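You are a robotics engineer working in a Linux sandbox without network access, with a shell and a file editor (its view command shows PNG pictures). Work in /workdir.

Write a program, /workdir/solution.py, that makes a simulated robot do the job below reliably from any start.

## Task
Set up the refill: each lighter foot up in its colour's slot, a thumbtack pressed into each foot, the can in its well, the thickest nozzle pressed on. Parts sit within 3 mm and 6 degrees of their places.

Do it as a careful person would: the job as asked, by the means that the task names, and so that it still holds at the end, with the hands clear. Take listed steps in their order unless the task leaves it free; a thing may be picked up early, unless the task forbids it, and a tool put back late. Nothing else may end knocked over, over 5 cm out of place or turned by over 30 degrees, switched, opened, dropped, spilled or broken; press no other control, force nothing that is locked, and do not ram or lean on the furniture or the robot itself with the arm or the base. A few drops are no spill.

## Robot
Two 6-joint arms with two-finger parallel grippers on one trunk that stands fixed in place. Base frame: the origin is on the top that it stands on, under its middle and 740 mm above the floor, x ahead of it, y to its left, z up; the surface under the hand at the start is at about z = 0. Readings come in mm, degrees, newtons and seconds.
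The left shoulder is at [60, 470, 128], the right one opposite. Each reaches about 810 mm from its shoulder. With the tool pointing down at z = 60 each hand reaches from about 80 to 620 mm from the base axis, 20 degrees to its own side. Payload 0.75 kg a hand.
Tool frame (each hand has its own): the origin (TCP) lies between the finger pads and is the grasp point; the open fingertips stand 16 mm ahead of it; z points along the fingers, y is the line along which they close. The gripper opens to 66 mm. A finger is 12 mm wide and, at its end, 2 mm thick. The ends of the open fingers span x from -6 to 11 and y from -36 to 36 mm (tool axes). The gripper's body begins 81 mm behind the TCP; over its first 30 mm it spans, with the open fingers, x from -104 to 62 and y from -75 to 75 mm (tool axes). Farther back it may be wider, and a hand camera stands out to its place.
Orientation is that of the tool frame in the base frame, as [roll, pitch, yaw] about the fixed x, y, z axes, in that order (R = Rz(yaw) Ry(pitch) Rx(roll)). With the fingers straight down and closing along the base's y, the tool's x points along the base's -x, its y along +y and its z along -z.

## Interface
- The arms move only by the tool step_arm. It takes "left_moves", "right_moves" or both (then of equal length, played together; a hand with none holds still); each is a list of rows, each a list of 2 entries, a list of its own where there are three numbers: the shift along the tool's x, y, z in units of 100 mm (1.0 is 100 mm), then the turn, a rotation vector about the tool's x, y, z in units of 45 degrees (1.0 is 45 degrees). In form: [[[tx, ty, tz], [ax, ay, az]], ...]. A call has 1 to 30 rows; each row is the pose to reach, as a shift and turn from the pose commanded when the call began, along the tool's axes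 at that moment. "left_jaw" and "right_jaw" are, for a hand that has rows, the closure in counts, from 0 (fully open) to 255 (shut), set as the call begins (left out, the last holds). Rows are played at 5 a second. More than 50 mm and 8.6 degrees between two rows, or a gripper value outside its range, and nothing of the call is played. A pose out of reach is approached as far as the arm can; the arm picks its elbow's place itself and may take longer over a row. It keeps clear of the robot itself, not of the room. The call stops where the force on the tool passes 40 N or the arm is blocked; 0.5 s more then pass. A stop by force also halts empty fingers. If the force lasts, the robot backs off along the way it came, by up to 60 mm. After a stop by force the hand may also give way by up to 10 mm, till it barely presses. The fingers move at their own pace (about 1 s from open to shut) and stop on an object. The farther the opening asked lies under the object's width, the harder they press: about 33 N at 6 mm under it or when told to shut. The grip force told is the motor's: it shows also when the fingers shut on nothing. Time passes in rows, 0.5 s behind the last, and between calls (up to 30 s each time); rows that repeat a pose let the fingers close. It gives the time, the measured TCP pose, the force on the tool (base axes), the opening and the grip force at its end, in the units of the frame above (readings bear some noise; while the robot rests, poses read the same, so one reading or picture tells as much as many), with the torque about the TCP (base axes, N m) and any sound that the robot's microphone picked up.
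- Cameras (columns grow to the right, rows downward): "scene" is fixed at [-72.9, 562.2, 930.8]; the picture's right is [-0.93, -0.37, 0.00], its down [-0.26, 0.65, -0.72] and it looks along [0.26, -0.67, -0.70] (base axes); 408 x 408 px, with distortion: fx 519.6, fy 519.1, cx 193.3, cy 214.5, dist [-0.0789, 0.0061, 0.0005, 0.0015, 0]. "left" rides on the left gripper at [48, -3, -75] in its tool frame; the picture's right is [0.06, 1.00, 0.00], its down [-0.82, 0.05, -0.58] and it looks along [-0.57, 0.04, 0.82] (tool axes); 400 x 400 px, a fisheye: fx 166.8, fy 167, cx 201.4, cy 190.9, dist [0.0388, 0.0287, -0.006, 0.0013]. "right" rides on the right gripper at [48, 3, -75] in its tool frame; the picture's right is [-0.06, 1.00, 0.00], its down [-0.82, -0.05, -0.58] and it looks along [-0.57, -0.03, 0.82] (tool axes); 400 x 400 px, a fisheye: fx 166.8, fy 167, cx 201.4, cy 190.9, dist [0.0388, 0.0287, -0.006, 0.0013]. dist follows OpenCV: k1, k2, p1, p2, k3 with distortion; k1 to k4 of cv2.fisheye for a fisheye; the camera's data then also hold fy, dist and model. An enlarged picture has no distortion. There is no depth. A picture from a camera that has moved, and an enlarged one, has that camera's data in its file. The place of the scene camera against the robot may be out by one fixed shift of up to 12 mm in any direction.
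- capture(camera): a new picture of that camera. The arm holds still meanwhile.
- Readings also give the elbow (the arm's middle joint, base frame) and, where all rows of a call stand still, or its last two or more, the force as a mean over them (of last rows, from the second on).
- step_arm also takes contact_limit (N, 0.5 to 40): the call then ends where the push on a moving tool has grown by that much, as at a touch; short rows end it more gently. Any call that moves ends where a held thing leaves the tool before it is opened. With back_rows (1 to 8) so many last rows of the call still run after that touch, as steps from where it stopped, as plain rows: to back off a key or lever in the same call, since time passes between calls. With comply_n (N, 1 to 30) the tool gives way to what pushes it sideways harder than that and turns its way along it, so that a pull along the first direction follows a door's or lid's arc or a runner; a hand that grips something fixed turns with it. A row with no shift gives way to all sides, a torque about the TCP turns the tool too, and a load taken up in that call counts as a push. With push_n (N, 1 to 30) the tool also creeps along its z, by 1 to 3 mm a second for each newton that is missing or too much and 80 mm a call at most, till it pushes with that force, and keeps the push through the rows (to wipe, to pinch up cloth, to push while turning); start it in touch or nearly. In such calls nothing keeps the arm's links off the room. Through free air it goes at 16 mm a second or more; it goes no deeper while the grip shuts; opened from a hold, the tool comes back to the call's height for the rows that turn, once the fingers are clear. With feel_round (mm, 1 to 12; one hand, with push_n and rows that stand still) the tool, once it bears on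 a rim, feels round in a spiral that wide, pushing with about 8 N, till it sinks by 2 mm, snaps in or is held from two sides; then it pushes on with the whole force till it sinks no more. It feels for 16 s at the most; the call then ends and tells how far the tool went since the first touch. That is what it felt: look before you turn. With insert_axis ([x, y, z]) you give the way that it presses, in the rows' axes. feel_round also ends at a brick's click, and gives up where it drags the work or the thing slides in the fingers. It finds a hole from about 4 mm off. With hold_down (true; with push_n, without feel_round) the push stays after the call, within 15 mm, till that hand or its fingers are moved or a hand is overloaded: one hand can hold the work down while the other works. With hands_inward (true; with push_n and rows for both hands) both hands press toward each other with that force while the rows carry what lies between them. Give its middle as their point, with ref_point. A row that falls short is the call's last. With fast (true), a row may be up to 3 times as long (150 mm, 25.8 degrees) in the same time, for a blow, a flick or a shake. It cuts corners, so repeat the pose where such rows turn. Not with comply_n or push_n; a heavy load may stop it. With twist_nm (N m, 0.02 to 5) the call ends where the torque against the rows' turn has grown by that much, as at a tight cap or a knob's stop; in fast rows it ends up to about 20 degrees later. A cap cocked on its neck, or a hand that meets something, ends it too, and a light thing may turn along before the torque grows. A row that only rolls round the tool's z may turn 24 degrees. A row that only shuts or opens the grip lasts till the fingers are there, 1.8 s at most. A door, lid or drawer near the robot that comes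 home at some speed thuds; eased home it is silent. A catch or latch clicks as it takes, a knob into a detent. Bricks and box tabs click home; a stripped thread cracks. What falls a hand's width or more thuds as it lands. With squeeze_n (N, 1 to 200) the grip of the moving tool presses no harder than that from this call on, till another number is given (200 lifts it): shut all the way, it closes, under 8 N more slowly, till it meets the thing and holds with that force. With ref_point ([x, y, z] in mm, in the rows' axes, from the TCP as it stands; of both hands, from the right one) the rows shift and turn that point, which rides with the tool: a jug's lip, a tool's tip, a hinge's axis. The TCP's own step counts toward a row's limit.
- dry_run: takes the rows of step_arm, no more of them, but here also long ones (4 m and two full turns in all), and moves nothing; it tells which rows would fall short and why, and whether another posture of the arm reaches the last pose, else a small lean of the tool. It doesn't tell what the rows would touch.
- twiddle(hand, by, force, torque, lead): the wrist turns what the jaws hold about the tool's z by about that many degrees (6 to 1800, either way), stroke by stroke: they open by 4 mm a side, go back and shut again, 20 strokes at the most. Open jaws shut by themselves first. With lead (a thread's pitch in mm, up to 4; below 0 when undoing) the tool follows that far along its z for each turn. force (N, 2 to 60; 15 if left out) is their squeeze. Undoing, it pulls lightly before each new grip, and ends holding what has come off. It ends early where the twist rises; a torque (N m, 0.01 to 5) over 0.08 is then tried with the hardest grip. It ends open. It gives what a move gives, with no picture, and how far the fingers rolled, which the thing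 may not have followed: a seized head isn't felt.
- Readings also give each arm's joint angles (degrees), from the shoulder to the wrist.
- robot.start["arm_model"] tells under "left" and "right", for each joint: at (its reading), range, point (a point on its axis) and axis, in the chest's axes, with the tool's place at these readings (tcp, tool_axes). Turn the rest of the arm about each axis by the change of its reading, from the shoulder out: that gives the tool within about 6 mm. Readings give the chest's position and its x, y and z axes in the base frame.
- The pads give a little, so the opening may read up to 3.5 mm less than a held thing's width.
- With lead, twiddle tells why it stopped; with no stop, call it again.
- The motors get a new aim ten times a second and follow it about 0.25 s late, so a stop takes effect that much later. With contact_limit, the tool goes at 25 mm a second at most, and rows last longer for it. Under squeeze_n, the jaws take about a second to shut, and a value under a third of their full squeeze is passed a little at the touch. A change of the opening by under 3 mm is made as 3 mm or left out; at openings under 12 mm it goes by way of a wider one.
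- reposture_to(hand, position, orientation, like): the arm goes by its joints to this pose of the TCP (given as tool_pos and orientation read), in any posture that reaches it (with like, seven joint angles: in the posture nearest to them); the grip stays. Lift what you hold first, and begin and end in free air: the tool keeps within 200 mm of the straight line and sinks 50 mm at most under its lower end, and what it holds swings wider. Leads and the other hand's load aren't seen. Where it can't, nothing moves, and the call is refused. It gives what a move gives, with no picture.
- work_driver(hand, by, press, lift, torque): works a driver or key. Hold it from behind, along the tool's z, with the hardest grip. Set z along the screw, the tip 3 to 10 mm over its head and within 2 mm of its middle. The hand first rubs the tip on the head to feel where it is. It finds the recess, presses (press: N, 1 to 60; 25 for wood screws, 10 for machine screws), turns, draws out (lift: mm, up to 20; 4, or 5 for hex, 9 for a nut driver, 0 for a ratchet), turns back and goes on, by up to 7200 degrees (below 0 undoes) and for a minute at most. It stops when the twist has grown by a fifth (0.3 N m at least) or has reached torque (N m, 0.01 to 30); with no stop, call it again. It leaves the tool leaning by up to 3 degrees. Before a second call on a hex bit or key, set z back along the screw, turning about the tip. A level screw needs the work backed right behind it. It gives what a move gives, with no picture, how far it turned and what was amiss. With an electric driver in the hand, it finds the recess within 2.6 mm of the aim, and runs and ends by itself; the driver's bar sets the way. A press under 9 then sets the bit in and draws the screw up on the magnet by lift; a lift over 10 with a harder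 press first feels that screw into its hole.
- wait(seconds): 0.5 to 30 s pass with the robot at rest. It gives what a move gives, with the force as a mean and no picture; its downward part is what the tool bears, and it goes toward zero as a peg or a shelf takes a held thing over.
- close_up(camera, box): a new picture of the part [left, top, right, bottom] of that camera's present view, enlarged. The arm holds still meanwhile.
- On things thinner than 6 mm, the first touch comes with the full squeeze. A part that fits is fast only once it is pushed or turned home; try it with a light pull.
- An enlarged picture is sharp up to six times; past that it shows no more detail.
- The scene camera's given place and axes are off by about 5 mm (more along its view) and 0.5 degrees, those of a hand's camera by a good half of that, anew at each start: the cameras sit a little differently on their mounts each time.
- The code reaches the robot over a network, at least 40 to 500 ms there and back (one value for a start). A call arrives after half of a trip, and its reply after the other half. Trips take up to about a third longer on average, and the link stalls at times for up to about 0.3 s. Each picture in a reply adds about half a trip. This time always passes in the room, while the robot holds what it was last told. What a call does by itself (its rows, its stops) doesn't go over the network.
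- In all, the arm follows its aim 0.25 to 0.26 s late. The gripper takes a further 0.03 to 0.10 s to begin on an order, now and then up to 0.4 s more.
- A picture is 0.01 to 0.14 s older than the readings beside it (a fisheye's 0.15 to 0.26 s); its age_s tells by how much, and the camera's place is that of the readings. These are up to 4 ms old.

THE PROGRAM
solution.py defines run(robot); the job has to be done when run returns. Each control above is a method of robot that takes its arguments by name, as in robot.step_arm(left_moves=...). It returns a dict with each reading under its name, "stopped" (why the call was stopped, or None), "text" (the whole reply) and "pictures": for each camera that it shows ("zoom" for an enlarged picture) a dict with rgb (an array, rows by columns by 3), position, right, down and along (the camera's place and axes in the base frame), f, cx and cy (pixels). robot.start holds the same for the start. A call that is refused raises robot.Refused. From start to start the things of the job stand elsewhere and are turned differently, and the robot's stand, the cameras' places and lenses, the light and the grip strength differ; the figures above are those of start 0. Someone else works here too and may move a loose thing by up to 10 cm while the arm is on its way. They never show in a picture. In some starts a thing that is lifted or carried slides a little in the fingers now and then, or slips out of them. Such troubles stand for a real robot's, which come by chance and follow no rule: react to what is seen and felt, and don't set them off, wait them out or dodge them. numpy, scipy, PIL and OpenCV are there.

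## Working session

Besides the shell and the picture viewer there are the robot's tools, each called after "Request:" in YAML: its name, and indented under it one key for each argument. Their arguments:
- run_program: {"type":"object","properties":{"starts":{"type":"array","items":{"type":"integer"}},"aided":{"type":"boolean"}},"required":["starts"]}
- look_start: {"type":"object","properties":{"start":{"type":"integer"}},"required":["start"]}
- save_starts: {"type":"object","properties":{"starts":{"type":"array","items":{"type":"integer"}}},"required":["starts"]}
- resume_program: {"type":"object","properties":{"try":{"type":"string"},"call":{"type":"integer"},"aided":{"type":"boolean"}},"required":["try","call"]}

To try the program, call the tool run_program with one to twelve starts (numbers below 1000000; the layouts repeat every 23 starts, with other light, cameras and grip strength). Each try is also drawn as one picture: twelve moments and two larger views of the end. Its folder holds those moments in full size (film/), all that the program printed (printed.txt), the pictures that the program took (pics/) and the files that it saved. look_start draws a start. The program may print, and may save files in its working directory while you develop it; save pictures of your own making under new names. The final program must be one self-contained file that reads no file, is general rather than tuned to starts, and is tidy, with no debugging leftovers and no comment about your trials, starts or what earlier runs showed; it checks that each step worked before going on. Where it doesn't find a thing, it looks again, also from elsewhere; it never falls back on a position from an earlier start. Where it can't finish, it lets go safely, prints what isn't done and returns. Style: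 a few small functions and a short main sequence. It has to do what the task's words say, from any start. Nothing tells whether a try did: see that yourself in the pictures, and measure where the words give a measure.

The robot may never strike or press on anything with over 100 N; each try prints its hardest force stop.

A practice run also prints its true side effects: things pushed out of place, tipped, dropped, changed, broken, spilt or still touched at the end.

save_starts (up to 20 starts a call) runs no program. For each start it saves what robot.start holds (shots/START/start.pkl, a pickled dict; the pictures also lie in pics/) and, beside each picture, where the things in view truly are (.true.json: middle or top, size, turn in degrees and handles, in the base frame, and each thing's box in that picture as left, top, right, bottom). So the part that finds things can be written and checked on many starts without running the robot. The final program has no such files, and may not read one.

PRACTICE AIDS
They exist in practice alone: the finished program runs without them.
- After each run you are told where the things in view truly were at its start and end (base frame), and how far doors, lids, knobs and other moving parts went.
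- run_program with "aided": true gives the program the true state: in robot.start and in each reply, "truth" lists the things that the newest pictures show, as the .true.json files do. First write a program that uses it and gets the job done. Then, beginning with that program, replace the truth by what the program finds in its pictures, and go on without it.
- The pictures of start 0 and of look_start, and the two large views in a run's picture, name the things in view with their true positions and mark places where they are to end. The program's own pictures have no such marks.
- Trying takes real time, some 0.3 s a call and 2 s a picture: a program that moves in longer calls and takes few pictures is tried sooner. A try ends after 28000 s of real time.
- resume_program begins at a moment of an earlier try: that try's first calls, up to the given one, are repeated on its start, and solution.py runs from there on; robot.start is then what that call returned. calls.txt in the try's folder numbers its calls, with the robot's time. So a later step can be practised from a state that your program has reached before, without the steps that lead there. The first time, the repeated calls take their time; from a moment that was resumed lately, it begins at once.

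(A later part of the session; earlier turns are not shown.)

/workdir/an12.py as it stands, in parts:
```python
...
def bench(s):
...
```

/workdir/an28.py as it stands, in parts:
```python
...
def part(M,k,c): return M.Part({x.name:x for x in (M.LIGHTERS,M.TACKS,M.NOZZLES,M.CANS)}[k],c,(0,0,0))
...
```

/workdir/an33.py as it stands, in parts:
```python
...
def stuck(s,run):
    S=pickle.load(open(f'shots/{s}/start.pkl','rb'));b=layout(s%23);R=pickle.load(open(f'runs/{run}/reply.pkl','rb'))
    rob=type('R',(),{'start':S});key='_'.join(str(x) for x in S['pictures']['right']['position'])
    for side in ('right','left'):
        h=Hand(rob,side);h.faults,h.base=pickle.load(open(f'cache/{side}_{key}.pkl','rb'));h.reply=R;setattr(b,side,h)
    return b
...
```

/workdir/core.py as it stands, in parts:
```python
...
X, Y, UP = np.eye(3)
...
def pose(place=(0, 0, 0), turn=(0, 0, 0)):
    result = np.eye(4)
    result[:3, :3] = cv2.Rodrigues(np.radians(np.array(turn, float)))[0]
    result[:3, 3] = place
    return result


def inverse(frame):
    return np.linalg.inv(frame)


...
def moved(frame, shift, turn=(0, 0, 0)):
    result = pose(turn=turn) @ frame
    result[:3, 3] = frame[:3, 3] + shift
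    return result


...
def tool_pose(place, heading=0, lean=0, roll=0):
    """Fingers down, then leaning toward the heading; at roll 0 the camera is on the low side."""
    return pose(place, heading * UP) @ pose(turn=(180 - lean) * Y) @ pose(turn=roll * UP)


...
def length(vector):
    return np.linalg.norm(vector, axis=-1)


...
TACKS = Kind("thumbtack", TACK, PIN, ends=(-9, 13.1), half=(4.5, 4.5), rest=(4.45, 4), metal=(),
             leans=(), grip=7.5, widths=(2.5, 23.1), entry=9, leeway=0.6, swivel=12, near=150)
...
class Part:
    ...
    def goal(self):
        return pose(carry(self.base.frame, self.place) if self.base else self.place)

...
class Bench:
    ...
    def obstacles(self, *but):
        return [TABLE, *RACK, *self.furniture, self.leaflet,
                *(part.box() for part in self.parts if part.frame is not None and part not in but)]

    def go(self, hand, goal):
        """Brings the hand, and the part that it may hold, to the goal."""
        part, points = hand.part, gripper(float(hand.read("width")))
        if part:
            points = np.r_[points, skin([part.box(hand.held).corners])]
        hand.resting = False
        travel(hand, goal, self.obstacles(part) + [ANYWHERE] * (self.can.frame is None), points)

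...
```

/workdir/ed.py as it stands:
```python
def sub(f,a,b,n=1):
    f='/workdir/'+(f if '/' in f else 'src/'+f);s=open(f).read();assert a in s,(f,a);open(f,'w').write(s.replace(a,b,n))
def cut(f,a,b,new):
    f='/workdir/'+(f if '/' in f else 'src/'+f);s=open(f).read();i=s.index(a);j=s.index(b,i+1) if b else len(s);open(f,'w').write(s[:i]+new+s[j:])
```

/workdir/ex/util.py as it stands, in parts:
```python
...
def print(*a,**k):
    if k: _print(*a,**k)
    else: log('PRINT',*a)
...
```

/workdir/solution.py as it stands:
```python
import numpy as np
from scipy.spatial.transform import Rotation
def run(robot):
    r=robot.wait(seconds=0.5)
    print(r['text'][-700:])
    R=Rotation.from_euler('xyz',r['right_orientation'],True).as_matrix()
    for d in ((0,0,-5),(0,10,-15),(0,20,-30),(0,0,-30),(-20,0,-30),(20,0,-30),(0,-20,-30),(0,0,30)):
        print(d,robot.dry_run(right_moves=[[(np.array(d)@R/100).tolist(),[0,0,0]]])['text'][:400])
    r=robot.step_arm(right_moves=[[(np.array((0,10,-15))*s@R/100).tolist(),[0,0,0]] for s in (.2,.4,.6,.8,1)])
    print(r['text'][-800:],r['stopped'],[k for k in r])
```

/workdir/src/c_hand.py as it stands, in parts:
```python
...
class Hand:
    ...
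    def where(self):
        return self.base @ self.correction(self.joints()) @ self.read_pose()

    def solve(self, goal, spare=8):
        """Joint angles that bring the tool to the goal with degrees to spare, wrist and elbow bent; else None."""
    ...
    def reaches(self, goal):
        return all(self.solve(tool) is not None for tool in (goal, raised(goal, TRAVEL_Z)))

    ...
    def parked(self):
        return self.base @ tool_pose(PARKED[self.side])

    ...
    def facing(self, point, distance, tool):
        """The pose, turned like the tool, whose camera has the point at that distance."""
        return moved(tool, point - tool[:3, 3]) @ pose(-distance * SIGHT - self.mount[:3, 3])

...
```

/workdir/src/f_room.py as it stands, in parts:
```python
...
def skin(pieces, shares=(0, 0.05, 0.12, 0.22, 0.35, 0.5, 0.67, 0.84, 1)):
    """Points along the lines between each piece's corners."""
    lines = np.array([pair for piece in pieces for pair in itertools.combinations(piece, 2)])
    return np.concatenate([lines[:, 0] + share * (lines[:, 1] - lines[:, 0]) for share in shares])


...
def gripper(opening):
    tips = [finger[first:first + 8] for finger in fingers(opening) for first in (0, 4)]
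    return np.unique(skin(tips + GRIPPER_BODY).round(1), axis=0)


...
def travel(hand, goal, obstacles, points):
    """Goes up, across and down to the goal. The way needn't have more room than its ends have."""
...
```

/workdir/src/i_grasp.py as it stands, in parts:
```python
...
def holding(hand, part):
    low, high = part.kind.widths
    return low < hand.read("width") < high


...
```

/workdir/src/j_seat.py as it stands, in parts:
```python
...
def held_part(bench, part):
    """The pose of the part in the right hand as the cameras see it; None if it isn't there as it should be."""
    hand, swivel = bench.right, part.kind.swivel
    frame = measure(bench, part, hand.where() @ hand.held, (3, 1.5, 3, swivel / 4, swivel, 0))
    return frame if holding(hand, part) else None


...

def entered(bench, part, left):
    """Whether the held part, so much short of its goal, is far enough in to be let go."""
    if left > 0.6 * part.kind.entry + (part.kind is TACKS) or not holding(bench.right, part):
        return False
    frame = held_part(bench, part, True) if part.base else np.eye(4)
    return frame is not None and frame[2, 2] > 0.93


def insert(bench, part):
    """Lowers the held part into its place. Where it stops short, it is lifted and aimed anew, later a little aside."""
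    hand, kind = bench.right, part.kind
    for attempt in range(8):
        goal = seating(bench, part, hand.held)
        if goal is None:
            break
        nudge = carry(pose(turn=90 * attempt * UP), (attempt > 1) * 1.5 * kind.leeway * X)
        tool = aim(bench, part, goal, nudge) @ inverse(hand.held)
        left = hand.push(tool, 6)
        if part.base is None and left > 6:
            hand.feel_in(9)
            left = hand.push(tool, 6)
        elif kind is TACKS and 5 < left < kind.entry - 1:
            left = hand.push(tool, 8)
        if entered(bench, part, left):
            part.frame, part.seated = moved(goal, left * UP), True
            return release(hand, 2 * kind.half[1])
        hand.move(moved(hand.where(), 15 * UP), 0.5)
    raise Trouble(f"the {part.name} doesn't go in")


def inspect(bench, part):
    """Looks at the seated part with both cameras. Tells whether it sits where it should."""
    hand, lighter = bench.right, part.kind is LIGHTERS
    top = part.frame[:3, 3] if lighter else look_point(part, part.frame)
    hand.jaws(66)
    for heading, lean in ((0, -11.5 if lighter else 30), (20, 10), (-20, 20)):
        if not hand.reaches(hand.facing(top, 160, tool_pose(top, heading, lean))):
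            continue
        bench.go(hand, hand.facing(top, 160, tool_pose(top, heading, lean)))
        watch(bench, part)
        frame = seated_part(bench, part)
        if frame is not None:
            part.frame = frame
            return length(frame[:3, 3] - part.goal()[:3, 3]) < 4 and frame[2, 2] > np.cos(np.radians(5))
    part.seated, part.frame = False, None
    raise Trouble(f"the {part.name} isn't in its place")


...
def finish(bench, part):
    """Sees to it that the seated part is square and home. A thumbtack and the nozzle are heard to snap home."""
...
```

```bash
cd /workdir && cat src/i_grasp.py; cat ex/full.py ex/util.py; cat mock.py
```

```text
# ---------------------------------------------------------------- choosing a grasp

PAD = np.array([(x, 0, 16.7 - back) for back in np.arange(0, 40, 0.5)
                for x in np.linspace(-1.2 - 0.475 * back, 8.9 + 0.266 * back, 15)])
SPARE_SPOTS = np.array([(x, y, 0) for x in range(-260, 70, 20) for y in range(-280, 260, 20)], float)
WORK_ZONE = Box((-160, -140, -20), (300, 300, 300))  # what the hands need round the rack


class Grasp(NamedTuple):
    hand: Hand
    held: np.ndarray  # the part in the tool frame
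    opening: float


def pinch(point, depth, heading=0, lean=0, roll=0):
    """The tool pose with the point amid the pads and their lowest corner by the depth under it."""
    pad = carry(tool_pose(point, heading, lean, roll), PAD)
    middle = pad[np.abs(pad[:, 2] - pad[:, 2].min() - depth) < 0.6].mean(0)
    return tool_pose(2 * point - middle, heading, lean, roll)


def handy_grasps(part, frame, hand):
    """Ways to take the part by the end that goes up, the handiest first."""
    point = carry(frame, part.kind.grip * UP)
    if standing(frame):
        headings = sorted(range(-180, 180, 20), key=abs)
        tools = [pinch(point, 4.5, heading, lean) for lean in part.kind.leans for heading in headings]
    else:
        depth = point[2] - part.level(frame)
        tools = [pinch(point, depth, bearing(-frame[:3, 2]), lean, 180) for lean in (40, 30, 20, 10, 0)]
    return [Grasp(hand, inverse(tool) @ frame, 2 * part.kind.half[1] + slack) for slack in (15, 7) for tool in tools]


def odd_grasps(part, hands):
    """Ways to take the part from all sides, also off the pads' middle or with one finger higher.
    Each comes with its drawback, in millimetres of room."""
    kind, frame = part.kind, part.frame
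    span = 4.5 if standing(frame) or np.ptp(kind.ends) < 30 else 28
    for turn, lean, roll in itertools.product(range(0, 360, 15), (0, 8, 15, 23, 32, 42, 55), (0, 180)):
        heading = bearing(-frame[:3, 2]) + turn
        ahead, across = pose(turn=heading * UP)[:3, :2].T
        askew = min(abs(across @ frame[:3, 2]), 1)
        width = 2 * kind.half[1] * np.sqrt(1 - askew ** 2) + np.ptp(kind.ends) * askew
        if width > 50 or roll and not lean:
            continue
        if standing(frame):
            point, depth = carry(frame, kind.grip * UP), 4.5
        else:
            point = part.middle() * askew + part.centre(frame) * (1 - askew)
            depth = point[2] - part.level(frame)
        tool = pinch(point, depth, heading, lean, roll)
        for hand, slack, shift, tilt in itertools.product(hands, (15, 7), (0, 1, -1), (0, 1, -1)):
            rise = abs(tilt) * 0.1 * (width + slack)
            aimed = pose(point + shift * span * ahead + rise * UP, 12 * tilt * ahead) @ pose(-point) @ tool
            drawback = 1.2 * askew + lean / 50 + 0.9 * (abs(shift) + abs(tilt) + (slack < 10)) + 1.5 * hands.index(hand)
            yield drawback, Grasp(hand, inverse(aimed) @ frame, width + slack)


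def look_point(part, frame):
    return frame[:3, 3] if part.kind is CANS and standing(frame) else part.centre(frame)


def hover_pose(part, frame, grasp):
    """From here, turned as for the grasp, the hand takes its last look."""
    return grasp.hand.facing(look_point(part, frame), min(part.kind.near, 190), frame @ inverse(grasp.held))


def workable(part, frame, grasp, obstacles, least=1):
    """The room that the hand has to look at the part in this frame and come down on it; None if that is too little."""
    hand, points, spares = grasp.hand, gripper(round(grasp.opening)), []
    tool, hover = frame @ inverse(grasp.held), hover_pose(part, frame, grasp)
    for stop in (tool, backed(tool, 20), backed(tool, 45), hover):
        spares.append(room(stop, points, obstacles))
        if spares[-1] <= least:
            return None
    seen = in_sight(carry(hover, hand.mount[:3, 3]), look_point(part, frame), obstacles)
    return min(spares) if seen and hand.reaches(tool) and hand.reaches(hover) else None


def catches(tool, opening):
    """Whether the fingertips would come down beside a bracket and shut against it."""
    tips = carry(tool, [[(x, y, 16.7) for x in (-1.2, 3.8, 8.9)] for y in np.linspace(-0.5, 0.5, 9) * opening])
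    inside = np.where(tips[..., 2] < 3.5, -BRACKETS.distance(tips * [1, 1, 0] - 9 * UP), -9)
    return inside.max() > -1.5 and inside[[0, -1]].max() < 2


def admitted(bench, frame, grasp):
    """Whether the grasp is free to shut, hasn't failed here before, and the robot itself has nothing against it."""
    tool = frame @ inverse(grasp.held)
    return (not catches(tool, grasp.opening) and all(length(gap(tool, missed)) > 5 for missed in bench.missed)
            and grasp.hand.admits(tool))


def seating(bench, part, held, slope=0.2, spare=-2):
    """The part's goal, turned about its axis so that the right hand can bring it there with room to spare; else None.
    Over another part the fingers have to slope down."""
    goals = [part.goal() @ pose(turn=turn * UP) for turn in range(0, 360, 180 if part.kind is LIGHTERS else 15)]
    tools = [goal @ inverse(held) for goal in goals]
    if tools[0][2, 0] > 0.1 or abs(tools[0][2, 1]) > 0.3 or part.base and tools[0][2, 2] > -slope:
        return None
    points, obstacles = gripper(2 * part.kind.half[1] + 15), bench.obstacles(part, part.base)
    for tool in sorted(tools, key=lambda tool: abs(bearing(tool[:3, 2] - tool[:3, 0])))[:7]:
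        if room(tool, points, obstacles) > spare and bench.right.reaches(tool):
            return tool @ held
    return None


def final_grasp(bench, part):
    """A grasp in which the right hand can take the part straight to its place."""
    obstacles = bench.obstacles(part)
    for grasp in handy_grasps(part, part.frame, bench.right):
        if (workable(part, part.frame, grasp, obstacles) and seating(bench, part, grasp.held, 0.3, 1) is not None
                and admitted(bench, part.frame, grasp)):
            return grasp
    return None


def easiest_grasp(bench, part, *but):
    """The grasp by either hand that has the most room for its drawback, and the measure of that."""
    obstacles = [box for box in bench.obstacles(part, *but) if box.distance(part.middle()) < 330]
    best, best_ease = None, -14
    for drawback, grasp in sorted(odd_grasps(part, [bench.right, bench.left]), key=lambda way: way[0]):
        least = max(best_ease + drawback + 0.2, -8)
        spare = workable(part, part.frame, grasp, obstacles, least) if least < 4 else None
        if spare is not None and admitted(bench, part.frame, grasp):
            best, best_ease = grasp, min(spare, 4) - drawback
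    return best, best_ease


def laid(part, grasp, middle, heading):
    """The part on the table at that spot. What stands on its head is tipped, so that it falls over."""
    place = part.frame
    if place[2, 2] < -0.7:
        tool = place @ inverse(grasp.held)
        place = moved(place, 0, np.copysign(50, tool[2, 0] - 0.1) * tool[:3, 1])
    place = moved(place, 0, (heading - (45 if standing(place) else bearing(-place[:3, 2]))) * UP)
    return moved(place, (middle - part.middle(place)) * [1, 1, 0] - part.level(place) * UP)


def spare_spots(bench, part, obstacles):
    """Free spots on the table, the best first: for the can far from the work, for the others near by."""
    free = np.min([box.distance(SPARE_SPOTS + 5 * UP) for box in obstacles if box is not TABLE], 0)
    if part.kind is CANS and standing(part.frame):
        costs = -np.minimum(free, 3 * WORK_ZONE.distance(SPARE_SPOTS))
    else:
        away = length(SPARE_SPOTS - part.middle())
        costs = np.maximum(away, 200 - 2 * away) - 20 * np.minimum(free - np.ptp(part.kind.ends) / 2 - 30, 0)
        costs += 200 * (length(SPARE_SPOTS - carry(bench.right.base, SHOULDER)) < 240)
        costs += 200 * (SPARE_SPOTS[:, 0] < -230) + 2 * np.maximum(0, -150 - SPARE_SPOTS[:, 1])  # toward the edges
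    costs += sum(300 * (length((SPARE_SPOTS - spot)[:, :2]) < 45) for spot in part.laid_at)
    return [SPARE_SPOTS[index] for index in np.argsort(costs) if free[index] > 12]


def spare_place(bench, part, grasp):
    """A free place to which the hand can take the part, and from which the right hand can take it on."""
    obstacles = bench.obstacles(part)
    later = obstacles + [lighter.box(lighter.goal(), 14) for lighter in bench.lighters]
    spots = spare_spots(bench, part, later)
    for onward, headings in ((0, (45, 0, 90, -45)), (0, (135, 180)), (4, (135, 180, 0, -45, -135, -90))):
        for middle, heading in itertools.product(spots, headings):
            place = laid(part, grasp, middle, heading)
            then = handy_grasps(part, place, bench.right)[onward]
            if (workable(part, place, then, later) and workable(part, place, grasp, obstacles, -1) is not None
                    and admitted(bench, place, grasp) and admitted(bench, place, then)):
                return place
    return part.frame


# ---------------------------------------------------------------- picking up and putting down

def holding(hand, part):
    low, high = part.kind.widths
    return low < hand.read("width") < high


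def last_look(bench, part, grasp):
    """Hovers over the part and finds it once more. Gives the line of sight, scaled to a rise of 1."""
    hand, kind, frame = grasp.hand, part.kind, part.frame
    hand.jaws(66)
    bench.go(hand, hover_pose(part, frame, grasp))
    hand.wait(1)
    upright_can = kind is CANS and standing(frame)
    view = hand.look(look_point(part, frame), 45 if upright_can else 12 + np.ptp(kind.ends) / 2)
    found, score = refit([view], part, frame, (10, 10, 0, 0, 0, 0) if abs(frame[2, 2]) > 0.7 else ON_TABLE)
    rival = 0 if upright_can else max([0] + [fit[1] for fit in bench.sightings(part, [view])])
    cramped = room(found @ inverse(grasp.held), gripper(round(grasp.opening)), bench.obstacles(part)) < -11
    if score < max(0.65, rival - 0.04) or length(gap(frame, found)) > 15 or cramped:
        raise Trouble(f"the {part.name} isn't as it was")
    part.frame, part.hints = found, [found]
    sight = view.camera[:3, 3] - look_point(part, found)
    return sight / sight[2]


def touch_down(part, grasp, sight):
    """Lowers the open fingers round the lying part till they touch.
    The part lies where the line of sight meets that level."""
    hand = grasp.hand
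    for _ in range(3):
        tool = part.frame @ inverse(grasp.held)
        hand.close_in(moved(tool, 5 * UP), 0.8 if grasp.opening < 32 else 1.5)
        shift = hand.push(tool, 3.5) * sight
        part.frame = moved(part.frame, shift)
        miss = (gap(hand.where(), tool)[:3] + shift) @ np.cross(tool[:3, 1], UP)
        if abs(miss) < 2 * part.kind.leeway or shift[2] < -3:
            break
    hand.ease_off()


def lift(part, grasp):
    hand = grasp.hand
    hand.part, hand.grasp = part, grasp
    hand.held = moved(grasp.held, (inverse(hand.where()) @ part.frame - grasp.held)[:3, 3] * [1, 0, 1])
    if holding(hand, part):
        hand.move(backed(hand.where(), 48), 0.5)
    if not holding(hand, part):
        raise Trouble(f"the {part.name} isn't in the hand")


def pick(bench, part, grasp):
    hand = grasp.hand
    bench.use(hand)
    bench.missed.append(part.frame @ inverse(grasp.held))
    sight = last_look(bench, part, grasp)
    tool, upright = part.frame @ inverse(grasp.held), standing(part.frame)
    hand.jaws(grasp.opening)
    hand.move(backed(tool, 45), 0.6)
    hand.move(backed(tool, 13), 0.25)
    if upright:
        hand.close_in(tool, 2 * part.kind.leeway)
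    else:
        touch_down(part, grasp, sight)
    hand.grip(gently=upright and part.kind is NOZZLES)
    lift(part, grasp)
    bench.missed.pop()


def fish(bench, part):
    """Takes the part by its head from the well's floor.
    The fingers get that deep only by sliding down the rim as they shut."""
    hand, mouth = bench.right, np.array([*WELL, RACK_TOP - 3])
    slant = 1.5 * np.cross(carry(part.frame, (part.kind.ends[1] - 2) * UP) - mouth, UP)
    tool = moved(tool_pose(mouth, (bearing(part.frame[:3, 2]) + 90) % 180 - 90), 0, slant) @ pose((-3.5, 0, 7))
    hand.jaws(18)
    bench.go(hand, moved(tool, 45 * UP))
    hand.close_in(moved(tool, 14 * UP), 0.5)
    for opening in (18, 14.6, 11.2, 7.8):
        hand.jaws(opening)
        hand.push(moved(hand.where(), -6 * UP), 9)
    hand.grip(gently=False)
    hand.ease_off()
    lift(part, Grasp(hand, inverse(tool) @ part.frame, 18))


def release(hand, width):
    """Opens the fingers a little and draws them back."""
    hand.ease_off()
    hand.jaws(min(width + 16, 66))
    hand.part = None
    hand.move(backed(hand.where(), 40), 0.6)


def put_down(bench, hand):
    """Lays the held part on a free place, or else back where it came from."""
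    part, grip = hand.part, inverse(hand.grasp.held)
    bench.use(hand)
    place = spare_place(bench, part, hand.grasp)
    part.laid_at.append(part.middle(place))
    try:
        bench.go(hand, moved(place @ grip, 30 * UP))
    except NoWay:
        place = part.frame
        bench.go(hand, moved(place @ grip, 30 * UP))
    hand.move(moved(place @ grip, 10 * UP), 0.6)
    hand.push(place @ grip, 3)
    part.frame, part.hints = place, [place]
    release(hand, hand.read("width"))


def neighbours(bench, part):
    loose = [other for other in bench.parts if other is not part and other.frame is not None and not other.seated]
    return [other for other in loose if other.box().distance(part.middle()) < 100]


def clear_away(bench, part):
    """Lays the part on a free place, or else a neighbour that leaves the hand too little room."""
    bench.rest(bench.left)
    if part.kind is TACKS and in_well(part.middle()):
        fish(bench, part)
        return put_down(bench, bench.right)
    bench.rest(bench.right)
    grasp, ease = easiest_grasp(bench, part)
    for other in neighbours(bench, part) if ease < 0 else ():
        if min(easiest_grasp(bench, part, other)[1], easiest_grasp(bench, other)[1]) > ease + 1.5:
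            return confirm(bench, other) and clear_away(bench, other)
    if grasp is None:
        raise Trouble(f"the {part.name} can't be gripped")
    pick(bench, part, grasp)
    return put_down(bench, grasp.hand)


def fetch(bench, part):
    """Takes the part into the right hand. Where it lies awkwardly, it is laid elsewhere first."""
    for _ in range(4):
        find(bench, part)
        bench.use(bench.right)
        grasp = final_grasp(bench, part)
        if grasp:
            return pick(bench, part, grasp)
        clear_away(bench, part)
    raise Trouble(f"the {part.name} lies awkwardly")
run=wrap(run)


# ---- dev harness
import pickle,time,sys,os,traceback
np.set_printoptions(precision=1,suppress=True,linewidth=200)
LOG=open('log.txt','w');SHOTS=[];B=[None];DEPTH=[0];VIEWS=[]
def save(name,im): cv2.imwrite(name+'.png',np.ascontiguousarray(im[:,:,::-1]))
def dump(name,obj): pickle.dump(obj,open(name+'.pkl','wb'))
def now(): return max(h.reply['time_s'] for h in (B[0].right,B[0].left))
NCALL=[0];CAP=[5000]
def log(*a): print('%4.0f #%d'%(now(),NCALL[0]),' '*DEPTH[0],*a,file=LOG,flush=True)
_print=print
def print(*a,**k):
    if k: _print(*a,**k)
    else: log('PRINT',*a)
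def fr(F): return 'None' if F is None else '%s %s'%(F[:3,3],'tilt%s yaw%.0f'%(np.degrees(np.arcsin(F[:2,2].clip(-1,1))),bearing(F[:3,0])) if standing(F) else 'down%.0f'%bearing(-F[:3,2]))
def tl(T): return '%s head%.0f lean%.0f roll%s'%(T[:3,3].round(),bearing(T[:3,2]-1e-3*T[:3,0]),np.degrees(np.arccos(np.clip(-T[2,2],-1,1))),'0' if T[2,0]<0 else '180')
def txt(x):
    if isinstance(x,Part): return x.name.replace('green thumbtack on the','tack').replace(' on the blue can','')
    if isinstance(x,Hand): return x.side
    if isinstance(x,Grasp): return '<%s open%.0f>'%(x.hand.side,x.opening)
    if isinstance(x,np.ndarray): return fr(x) if x.shape==(4,4) else str(x)
    if isinstance(x,tuple): return ' '.join(map(txt,x))
    if isinstance(x,float): return '%.2f'%x
    if isinstance(x,np.bool_): return str(x)
    return str(x) if isinstance(x,(int,str,bool)) or x is None else ''
def trace(name,after=None):
    f=globals()[name]
    def g(*a,**k):
        log(name,*[t for t in map(txt,a) if t]);DEPTH[0]+=1;t=time.process_time()
        try:
            r=f(*a,**k)
            if r is not None or after: log('=',txt(r),after(r,*a) if after else '')
            return r
        except Trouble as e:
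            if not hasattr(e,'seen'): e.seen=1;log('!!',e)
            raise
        finally: DEPTH[0]-=1
    globals()[name]=g
def note(tag,v,pts=()):
    im=np.clip(v.rgb*(170./np.mean(v.grey)),0,255).astype(np.uint8).copy()
    cv2.drawContours(im,cv2.findContours(v.hidden().astype(np.uint8),0,1)[0],-1,(0,120,255),1)
    for p in (v.pixels(pts) if len(pts) else ()): cv2.circle(im,tuple((p.clip(-999,999)*16).astype(int)),14,(255,0,255),-1,16,4)
    if v.camera[2,1]>0: im=im[::-1,::-1].copy()
    cv2.putText(im,'%d %s'%(len(SHOTS),tag),(4,22),0,.75,(0,0,0),5);cv2.putText(im,'%d %s'%(len(SHOTS),tag),(4,22),0,.75,(255,255,0),2)
    SHOTS.append(im)
_refit=refit
def refit(views,part,frame,spread):
    D=[dict(v.__dict__) for v in views];F,sc=_refit(views,part,frame,spread)
    log('refit@%d'%len(SHOTS),part.kind.name[:7],fr(F),'%.2f'%sc,'moved',gap(frame,F)[:3],'dz%.1f'%(views[-1].camera[2,3]-D[-1]['camera'][2,3]))
    VIEWS.append((len(SHOTS),D,part.kind.name,part.colour,frame,spread,F,sc))
    for v in views:
        pts=np.r_[can_edges(v,F),silhouette(v,F,CAN,CAN_TOP)][:,0] if part.kind is CANS and standing(frame) else silhouette(v,F,part.kind.shape+part.kind.bare)[:,0]
        note('%s %.2f'%(part.kind.name[:7],sc),v,carry(F,pts))
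    return F,sc
_sight=Bench.sightings
def sightings(self,part,views):
    R=_sight(self,part,views)
    if len(views)==1:
        v=views[0];log('spot@%d'%len(SHOTS),[fr(F)+' %.2f'%s for F,s in R[:3]]);VIEWS.append((len(SHOTS),[dict(v.__dict__)],part.kind.name,part.colour))
        note('spot %.2f'%(R[0][1] if R else 0),v,carry(R[0][0],silhouette(v,R[0][0],part.kind.shape+part.kind.bare)[:,0]) if R else ())
    elif part.kind is NOZZLES:
        VIEWS.append((-len(SHOTS)-1,[dict(v.__dict__) for v in views],'survey'))
    return R
Bench.sightings=sightings
_adm=Hand.admits
def admits(self,goal):
    r=_adm(self,goal);NCALL[0]+=1
    if not r and NCALL[0]<1500: log('refused',self.side,tl(goal))
    return r
Hand.admits=admits
_call=Hand.call
def call(self,control,**k):
    r=_call(self,control,**k);NCALL[0]+=1
    if r['time_s']>CAP[0]: raise RuntimeError('cap')
    if r.get('stopped') or r.get('heard'): log('**',self.side,(r.get('stopped') or '').replace('the commanded pose is now the measured one',''),r.get('heard'),self.where()[:3,3],self.read('contact_force'))
    return r
Hand.call=call
_look=Hand.look
def look(self,*a): NCALL[0]+=1;return _look(self,*a)
Hand.look=look
_ci=Hand.close_in
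def close_in(self,goal,tolerance,tip=(0,0,0),tries=6):
    n=NCALL[0];_ci(self,goal,tolerance,tip,tries);log('close_in',NCALL[0]-n,carry(goal,tip)-carry(self.where(),tip),gap(self.where(),goal)[3:])
Hand.close_in=close_in
_push=Hand.push
def push(hand,tool,force,*a):
    o=[];p=hand.play
    def play(*a,**k):
        r=p(*a,**k);g=gap(tool,hand.where());o.append('%.1f:%.0f'%(g[2],hand.read('contact_force')[2])+('(%.1f,%.1f)'%tuple(g[:2]) if len(o)<3 else ''));return r
    hand.play=play
    try: r=_push(hand,tool,force,*a)
    finally: del hand.play
    log('push',' '.join(o if len(o)<14 else o[:6]+['..']+o[-6:]),'lat',gap(tool,hand.where())[:2],'F',hand.read('contact_force'),'w',hand.read('width'));return r
Hand.push=push
_grip=Hand.grip
def grip(hand,gently):
    o=[];p=hand.play
    def play(*a,**k):
        r=p(*a,**k);o.append('%.1f/%.0fN/%.0f'%(hand.read('width'),hand.read('gripper_force'),hand.read('contact_force')[2]));return r
    hand.play=play
    try: _grip(hand,gently)
    finally: del hand.play
    log('grip',*o)
Hand.grip=grip
_feel=Hand.feel_in
def feel_in(hand,force):
    _feel(hand,force);log('feel',hand.read('contact_force'))
Hand.feel_in=feel_in
for n in 'fish','entered','install','clear_away','insert','settle','inspect','spare_place','withdraw','make_way','easiest_grasp': trace(n)
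trace('survey',lambda r,b,*a:'\n'+'\n'.join('       %s: %s'%(p.name,' | '.join(fr(h) for h in p.hints[:3])) for p in b.parts if not p.seated))
trace('pick',lambda r,b,p,g:'%s w%.1f'%(tl(p.frame@inverse(g.held)),g.hand.read('width')))
_init=Bench.__init__
def binit(b,r): _init(b,r);B[0]=b
Bench.__init__=binit
_learn=learn_arm
def learn_arm(h):
    key='_'.join(str(x) for x in h.robot.start['pictures']['right']['position']);f=f'/workdir/cache/{h.side}_{key}.pkl'
    if os.path.exists(f): h.faults,h.base=pickle.load(open(f,'rb'));h.grey=table_grey(View(h.robot.start['pictures'][h.side],np.eye(4)))
    else: _learn(h);pickle.dump((h.faults,h.base),open(f,'wb'));log('learnt',h.side,h.faults,h.base[:3,3])
_sr=sight_rack
def sight_rack(v,g):
    r=_sr(v,g);log('rack',None if r is None else gap(np.eye(4),r[0]));return r
def wrap(f):
    def run(robot):
        t=time.time()
        try: f(robot)
        except Exception: traceback.print_exc(file=LOG);_print(traceback.format_exc()[-300:])
        finally:
            log('end real %.0f cpu %.0f'%(time.time()-t,time.process_time()));LOG.flush();dump('shots',[cv2.imencode('.jpg',s,[1,92])[1] for s in SHOTS]);dump('views',VIEWS)
    return run
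NDUMP=[0]
def dumpstate(tag,hand,**k):
    NDUMP[0]+=1
    if NDUMP[0]<6: dump('state%d_%s'%(NDUMP[0],tag),dict(k,side=hand.side,faults=hand.faults,base=hand.base,reply={a:b for a,b in hand.reply.items() if a!='pictures'},held=hand.held,part=hand.part and hand.part.name))
_travel=travel
def travel(hand,goal,obstacles,points):
    w=hand.where();rep=hand.reply
    try: _travel(hand,goal,obstacles,points)
    except Exception as e:
        if NDUMP[0]<8: log('TRAVEL FAILED',hand.side,tl(w),'now',tl(hand.where()),hand.joints(),'goal',tl(goal),e)
        dumpstate('travel',hand,goal=goal,obstacles=[o.__dict__ for o in obstacles],points=points,before={a:b for a,b in rep.items() if a!='pictures'});raise
_follow=Hand.follow
def follow(self,path):
    _follow(self,path);g=gap(self.where(),path[-1])
    if length(g[:3])>18 or length(g[3:])>6: log('SHORT',self.side,g,self.joints(),tl(path[-1]),self.read('contact_force'))
Hand.follow=follow
_draw=Hand.draw_in
def draw_in(self):
    log('draw_in',self.side,self.joints(),tl(self.where()));_draw(self);log('  ->',self.joints(),tl(self.where()))
Hand.draw_in=draw_in
# smoke test of the control flow on an ideal kinematic robot: mock.py LAYOUT [seed for mishaps]
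import sys,os,pickle,types,numpy as np,random
D='/workdir/tmp/mock'+sys.argv[1];os.makedirs(D,exist_ok=True);os.chdir(D);sys.path.insert(0,'/workdir')
s=int(sys.argv[1]);rnd=random.Random(int(sys.argv[2])) if len(sys.argv)>2 else None
src=open('/workdir/solution.py').read();i=src.find('# ---- dev harness');core,har=(src[:i],src[i:]) if i>0 else (src,'')
G={'__name__':'sol'};exec(compile(core,'solution.py','exec'),G);globals().update({k:v for k,v in G.items() if k[0]!='_'})
S=pickle.load(open(f'/workdir/shots/{s}/start.pkl','rb'));P,furn,leaf=pickle.load(open(f'/workdir/cache/layout{s%23}.pkl','rb'))
W=[dict(colour=c,frame=f) for c,f in P if f is not None];HS={};HELD={}
class Robot:
    start=S;Refused=type('Refused',(Exception,),{});state={k:v for k,v in S.items() if k!='pictures'}
    def wait(r,seconds): r.state=dict(r.state,time_s=r.state['time_s']+seconds,stopped=None,heard=None);return r.state
    def dry_run(r,**k): return {'text':'ok'}
    def step_arm(r,**k):
        side='left' if 'left_moves' in k else 'right';h=HS[side];rows=k[side+'_moves'];assert 0<len(rows)<=30
        d=np.diff(np.r_[np.zeros((1,2,3)),rows],axis=0);assert length(d[:,0]).max()<.5 and length(d[:,1]).max()*45<8.9,(length(d[:,0]).max(),length(d[:,1]).max()*45)
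        T=h.read_pose()@pose(np.multiply(rows[-1][0],100),np.multiply(rows[-1][1],45));st=dict(r.state,stopped=None,heard=None);st['time_s']+=.5+len(rows)/5
        q=h.solve(h.base@T,-25);st[side+'_contact_force']=[0,0,0.]
        if q is not None: st[side+'_joint angles']=np.insert(q,2,0).tolist()
        st[side+'_tool_pos']=T[:3,3].tolist();st[side+'_orientation']=Rotation.from_matrix(T[:3,:3]).as_euler('xyz',True).tolist();T=h.base@T
        if carry(T,np.vstack(fingers(20)))[:,2].min()<.2: st[side+'_contact_force']=[0,0,6.]
        if side in HELD:
            w,held=HELD[side];w['frame']=T@held;z=w['frame'][2,3];home=next((p for p in B0[0].parts if p.colour==w['colour'] and length(p.goal()[:2,3]-w['frame'][:2,3])<3),None) if standing(w['frame']) and w['frame'][0,3]>-9 and abs(w['frame'][1,3])<99 else None
            if home and z<home.goal()[2,3]+.8: st[side+'_contact_force']=[0,0,6.5 if k.get('squeeze_n') else 40];st['heard']='snap';w['frame'][2,3]=home.goal()[2,3];HELD[side]=(dict(w),held)
            if rnd and rnd.random()<.02 and not home and z>100 and w['colour'] in('green','black'):
                w['frame']=lying((*(T[:2,3]+[rnd.gauss(0,40),rnd.gauss(0,40)]),4.45),rnd.uniform(0,360),4) if rnd.random()<.6 or w['colour']=='black' else pose((-60,T[1,3],13.1),180*X)
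                if RACK[0].distance(w['frame'][:3,3])<3: w['frame'][2,3]+=36
                del HELD[side];st['stopped']='the held thing left the tool';st[side+'_width']=0.
        j=k.get(side+'_jaw')
        if j==255:
            w=min(W,key=lambda w:length(w['frame'][:3,3]-T[:3,3])*(.3 if w['colour'] not in('green','black') else 1)+50*(w['colour']!=WANT[0]));HELD[side]=w,inverse(T)@w['frame'];st[side+'_width']={'green':7.5,'black':4,'blue':38}.get(w['colour'],24)
        elif j is not None:
            st[side+'_width']=66*(1-j/255);w=HELD.pop(side,[None])[0]
            if w and -.95<w['frame'][2,2]<.7: w['frame']=lying((*w['frame'][:2,3],{'green':4.45,'black':3.8,'blue':19.6}.get(w['colour'],6.9)),bearing(-w['frame'][:3,2]))
        r.state=st;return st
WANT=[None];B0=[None]
def look(h,point,radius):
    v=View(dict(rgb=np.zeros((40,40,3),np.uint8),f=40,cx=20,cy=20),h.where()@h.seat());v.grey=np.ones(3);v.scale=1;v.point,v.radius=point,radius;return v
def spot(v,p): return [(w['frame'].copy(),.9) for w in W if w['colour']==p.colour and length((p.middle(w['frame'])-v.point)[:2])<v.radius and not(standing(w['frame']) and w['frame'][2,3]>80 and RACK[0].distance(w['frame'][:3,3]*[1,1,0])<0)]
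def refit(views,p,f,spread):
    WANT[0]=p.colour;w=min((w for w in W if w['colour']==p.colour),key=lambda w:length(w['frame'][:3,3]-f[:3,3]));F=w['frame'].copy()
    if abs(F[2,2])>.7: F=moved(f,F[:3,3]-f[:3,3])
    return F,.9*(length(F[:3,3]-f[:3,3])<12)
init=Bench.__init__
def binit(b,r):
    init(b,r);B0[0]=b;HS.update(left=b.left,right=b.right)
def learn(h):
    key='_'.join(str(x) for x in S['pictures']['right']['position']);h.base=pickle.load(open(f'/workdir/cache/{h.side}_{key}.pkl','rb'))[1];h.grey=np.ones(3)
Bench.__init__=binit;Hand.look=look;Hand.correction=lambda *a:np.eye(4)
G.update(spot=spot,refit=refit,find_leaflet=lambda v:leaf,find_clutter=lambda *a:furn[15:],slot_colours=lambda v:[c for c,f in P[:3]],learn_arm=learn)
exec(compile('\n'*core.count('\n')+har,'solution.py','exec'),G);G['note']=lambda *a:None;G.get('CAP',[0])[0]=9000
G['run'](Robot())
if har: os.system("grep -E 'PRINT|end real|Error' log.txt | cut -c1-140 | tail -12")
```

```bash
cd /workdir && cat > tmp/e1.py <<'EOF'
import sys; sys.path.insert(0,'/workdir')
from ed import *
cut('j_seat.py','def entered(','def insert(','''def entered(bench, part, left):
    """Whether the held part, so much short of its goal, is far enough in to be let go."""
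    part.seated = left < 0.6 * part.kind.entry + (part.kind is TACKS) and holding(bench.right, part)
    if part.seated and part.base:
        frame = held_part(bench, part)
        part.seated = frame is not None and frame[2, 2] > 0.93
    return part.seated


''')
sub('j_seat.py','part.frame, part.seated = moved(goal, left * UP), True','part.frame = moved(goal, left * UP)')
sub('j_seat.py','''            return length(frame[:3, 3] - part.goal()[:3, 3]) < 4 and frame[2, 2] > np.cos(np.radians(5))''',
'''            miss = (frame[:3, 3] - part.goal()[:3, 3]) * [1, 1, 1 if part.base else 0.5]
            return length(miss) < 4 and frame[2, 2] > np.cos(np.radians(5))''')
sub('i_grasp.py','''    part.frame, part.hints = place, [place]
    release''','''    part.frame, part.hints, part.seated = place, [place], False
    release''')
sub('k_main.py','''        insert(bench, part)
    finish(bench, part)
''','''        insert(bench, part)
        for other in bench.parts:
            if other.base is part and other.tries:  # it may have come back along with its base
                other.frame, other.seated, other.done = other.goal(), True, False
    finish(bench, part)
''')
sub('./mock.py',"r.state=dict(r.state,time_s=r.state['time_s']+seconds,stopped=None,heard=None)","r.state=dict(r.state,time_s=r.state['time_s']+seconds,stopped=None,heard=None,text='')")
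sub('./mock.py',"st=dict(r.state,stopped=None,heard=None)","st=dict(r.state,stopped=None,heard=None,text='')")
sub('./mock.py',"    def step_arm(r,**k):","""    def reposture_to(r,hand,position,orientation,like):
        r.state=dict(r.state,stopped=None,heard=None,text='',**{hand+'_tool_pos':position,hand+'_orientation':orientation,hand+'_joint angles':like});return r.state
    def step_arm(r,**k):""")
EOF
python tmp/e1.py && ./build.sh ex/full.py && python lint.py; cat an33.py; cat an34.py; cat an16.py; ls cache | wc -l
```

```text
unused run 1707
from an16 import *
def stuck(s,run):
    S=pickle.load(open(f'shots/{s}/start.pkl','rb'));b=layout(s%23);R=pickle.load(open(f'runs/{run}/reply.pkl','rb'))
    rob=type('R',(),{'start':S});key='_'.join(str(x) for x in S['pictures']['right']['position'])
    for side in ('right','left'):
        h=Hand(rob,side);h.faults,h.base=pickle.load(open(f'cache/{side}_{key}.pkl','rb'));h.reply=R;setattr(b,side,h)
    return b
def report(b,h,goal,obs,pts):
    print('start',h.joints(),'end',h.solve(goal,1),'room here %.1f goal %.1f'%(room(h.where(),pts,obs),room(goal,pts,obs)))
    for floor in range(70,340,30):
        P=h.route(goal,floor);r=[room(t,pts,obs) for t in P];i=int(np.argmin(r));k=int(np.argmin([room(P[i],pts,[o]) for o in obs]))
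        st=np.array([gap(a,c) for a,c in zip([raised(h.where(),floor)]+P,P)])
        print(floor,[h.solve(raised(e,floor),-5) is not None for e in (h.where(),goal)],len(P),'room %.1f at %d'%(r[i],i),P[i][:3,3],'obs',k,obs[k].corners.mean(0),'first',st[0],'max %.0f %.1f'%(length(st[:,:3]).max(),length(st[:,3:]).max()))
if __name__=='__main__':
    b=stuck(82,'051_start82');h=b.right
    for p in b.lighters: p.frame=p.goal();p.seated=True
    b.can.frame=pose((66-305,0,127.3));b.nozzle.frame=None
    top=b.lighters[2].frame[:3,3];print(h.where()[:3,3])
    for heading,lean in ((0,-11.5),(20,10),(-20,20)):
        g=h.facing(top,160,tool_pose(top,heading,lean));print(heading,lean,h.reaches(g))
        if h.reaches(g): report(b,h,g,b.obstacles(),gripper(66))
from an33 import *
b=stuck(54,'050_start54');h=b.right;p=b.can;p.frame=pose((3,256.8,127.3));print(h.where()[:3,3])
T=h.where();held=inverse(moved(T,[8,12,-14]))@p.frame
g=moved(T,[-265,-6,142]-T[:3,3]);pts=np.r_[gripper(37.8),skin([p.box(held).corners])]
for turn in (0,-45,45,-90):
    print('turn',turn);G=moved(g,0,turn*UP)
    if h.solve(G,1) is not None: report(b,h,G,b.obstacles(p),pts)
from an12 import *
def layout(s):
    b=bench(s);P,b.furniture,b.leaflet=pickle.load(open(f'cache/layout{s}.pkl','rb'))
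    for p,(c,f) in zip(b.parts,P): p.colour,p.frame=c,f
    return b
def gtxt(p,g):
    if g is None: return 'NONE'
    T=p.frame@inverse(g.held);return '%s l%d h%d %s t%d o%d'%(g.hand.side[0].upper(),np.degrees(np.arccos(np.clip(-T[2,2],-1,1)))+.5,bearing(T[:3,2]-1e-3*T[:3,0]),'r0' if T[2,0]<0 else 'r180',np.degrees(np.arcsin(T[2,1])),g.opening)
def clear(b,p,o):
    t=time.time();g,e=easiest_grasp(b,p);s='%s%s'%(p.kind.name[:3],p.middle()[:2].astype(int))
    if e<1: o.append('%s %.1f %s %.0fs'%(s,e,gtxt(p,g),time.time()-t))
    if g is None: return False
    f=spare_place(b,p,g)
    if f is p.frame: o.append(s+' NOPLACE');return False
    p.frame=f;return True
if __name__=='__main__':
  for s in map(int,sys.argv[1:]):
    t=time.time();b=layout(s);o=[];n=0
    if WORK_ZONE.distance(b.can.middle())<0: clear(b,b.can,o);n+=1
    for p in (*b.tacks,b.nozzle):
        if p.frame is not None and SLOTS.distance(p.middle())<85 and not in_well(p.middle()): clear(b,p,o);n+=1
    for p in b.parts:
        if p.frame is None or in_well(p.middle()): continue
        for k in range(4):
            if final_grasp(b,p): break
            n+=1
            if not clear(b,p,o): break
        if k>1: o.append('%s x%d'%(p.kind.name[:3],k))
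        p.frame=p.goal();p.seated=True
    print(s,'%.0fs n%d'%(time.time()-t,n),' | '.join(o).replace('[ ','[').replace('  ',' '),flush=True)
151
```

```bash
cd /workdir && cat > an35.py <<'EOF'
from an33 import *
import time
def plan(b,h,goal,obs,pts):
    calls=[]
    h.cross=lambda stop,floor: calls.append((stop[:3,3].round(),floor))
    h.move=lambda *a: None
    t=time.time()
    try: travel(h,goal,obs,pts);print('  ok',calls,'%.1fs'%(time.time()-t))
    except NoWay as e: print('  NoWay',e,'%.1fs'%(time.time()-t))
b=stuck(82,'051_start82');h=b.right
for p in b.lighters: p.frame=p.goal();p.seated=True
b.can.frame=pose((66-305,0,127.3));b.nozzle.frame=None
top=b.lighters[2].frame[:3,3];print(h.where()[:3,3])
for heading,lean in ((0,-11.5),(20,10),(-20,20)):
    g=h.facing(top,160,tool_pose(top,heading,lean));print(heading,lean,h.reaches(g))
    if h.reaches(g): plan(b,h,g,b.obstacles(),gripper(66))
plan(b,h,h.parked(),b.obstacles(),gripper(66))
b=stuck(54,'050_start54');h=b.right;p=b.can;p.frame=pose((3,256.8,127.3));print(h.where()[:3,3])
T=h.where();held=inverse(moved(T,[8,12,-14]))@p.frame
g=moved(T,[-265,-6,142]-T[:3,3]);pts=np.r_[gripper(37.8),skin([p.box(held).corners])]
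for turn in (0,-45,45,-90):
    print('turn',turn);G=moved(g,0,turn*UP)
    if h.solve(G,1) is not None: plan(b,h,G,b.obstacles(p),pts)
EOF
python an35.py; (python an16.py 0 1 2 3 4 5 6 7 8 9 > tmp/p1.txt 2>&1 &  python an16.py 10 11 12 13 14 15 16 17 18 19 > tmp/p2.txt 2>&1; wait); cat tmp/p1.txt tmp/p2.txt
```

```text
[-17.  88.  98.]
0 -11.5 True
  ok [(array([ 37.,  87., 164.]), 130)] 0.4s
20 10 True
  ok [(array([  8.,  88., 170.]), 130)] 0.4s
-20 20 True
  ok [(array([ -7.,  92., 169.]), 130)] 0.4s
  ok [(array([  15., -258.,  300.]), 130)] 0.5s
[ -9. 238. 132.]
turn 0
  ok [(array([-145.,   31.,  194.]), 70), (array([-265.,   -6.,  142.]), 70)] 0.6s
turn -45
  ok [(array([-90., -60., 220.]), 160), (array([-265.,   -6.,  142.]), 70)] 0.6s
turn 45
  ok [(array([-265.,   -6.,  142.]), 160)] 0.9s
turn -90
  NoWay the right hand has no free way to [-265.   -6.  142.] 1.8s
0 17s n5 
1 11s n5 
2 4s n4 
3 22s n6 
4 16s n6 
5 9s n5 
6 15s n3 
7 5s n3 
8 14s n6 
9 108s n8 thu[-42 72] -5.4 R l23 h-2 r0 t0 o37 39s | noz[ 4 117] -6.7 L l23 h-87 r180 t0 o21 39s
10 7s n3 
11 9s n5 
12 11s n5 
13 44s n7 noz[47 67] -6.4 R l8 h-176 r0 t0 o28 34s
14 18s n4 
15 16s n5 
16 58s n7 noz[-36 -47] -5.6 R l23 h0 r180 t0 o29 36s
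17 13s n5 
18 4s n5 
19 14s n5 
```

```bash
cd /workdir && (timeout 560 python mock.py 83 > tmp/p1.txt 2>&1 & timeout 560 python mock.py 54 3 > tmp/p2.txt 2>&1; wait); tail -n 14 tmp/p1.txt tmp/p2.txt
```

```text
==> tmp/p1.txt <==
1471 #1078  PRINT The refill is set up.
1471 #1078  end real 57 cpu 57

==> tmp/p2.txt <==
1612 #1168  PRINT The refill is set up.
1612 #1168  end real 58 cpu 57
```

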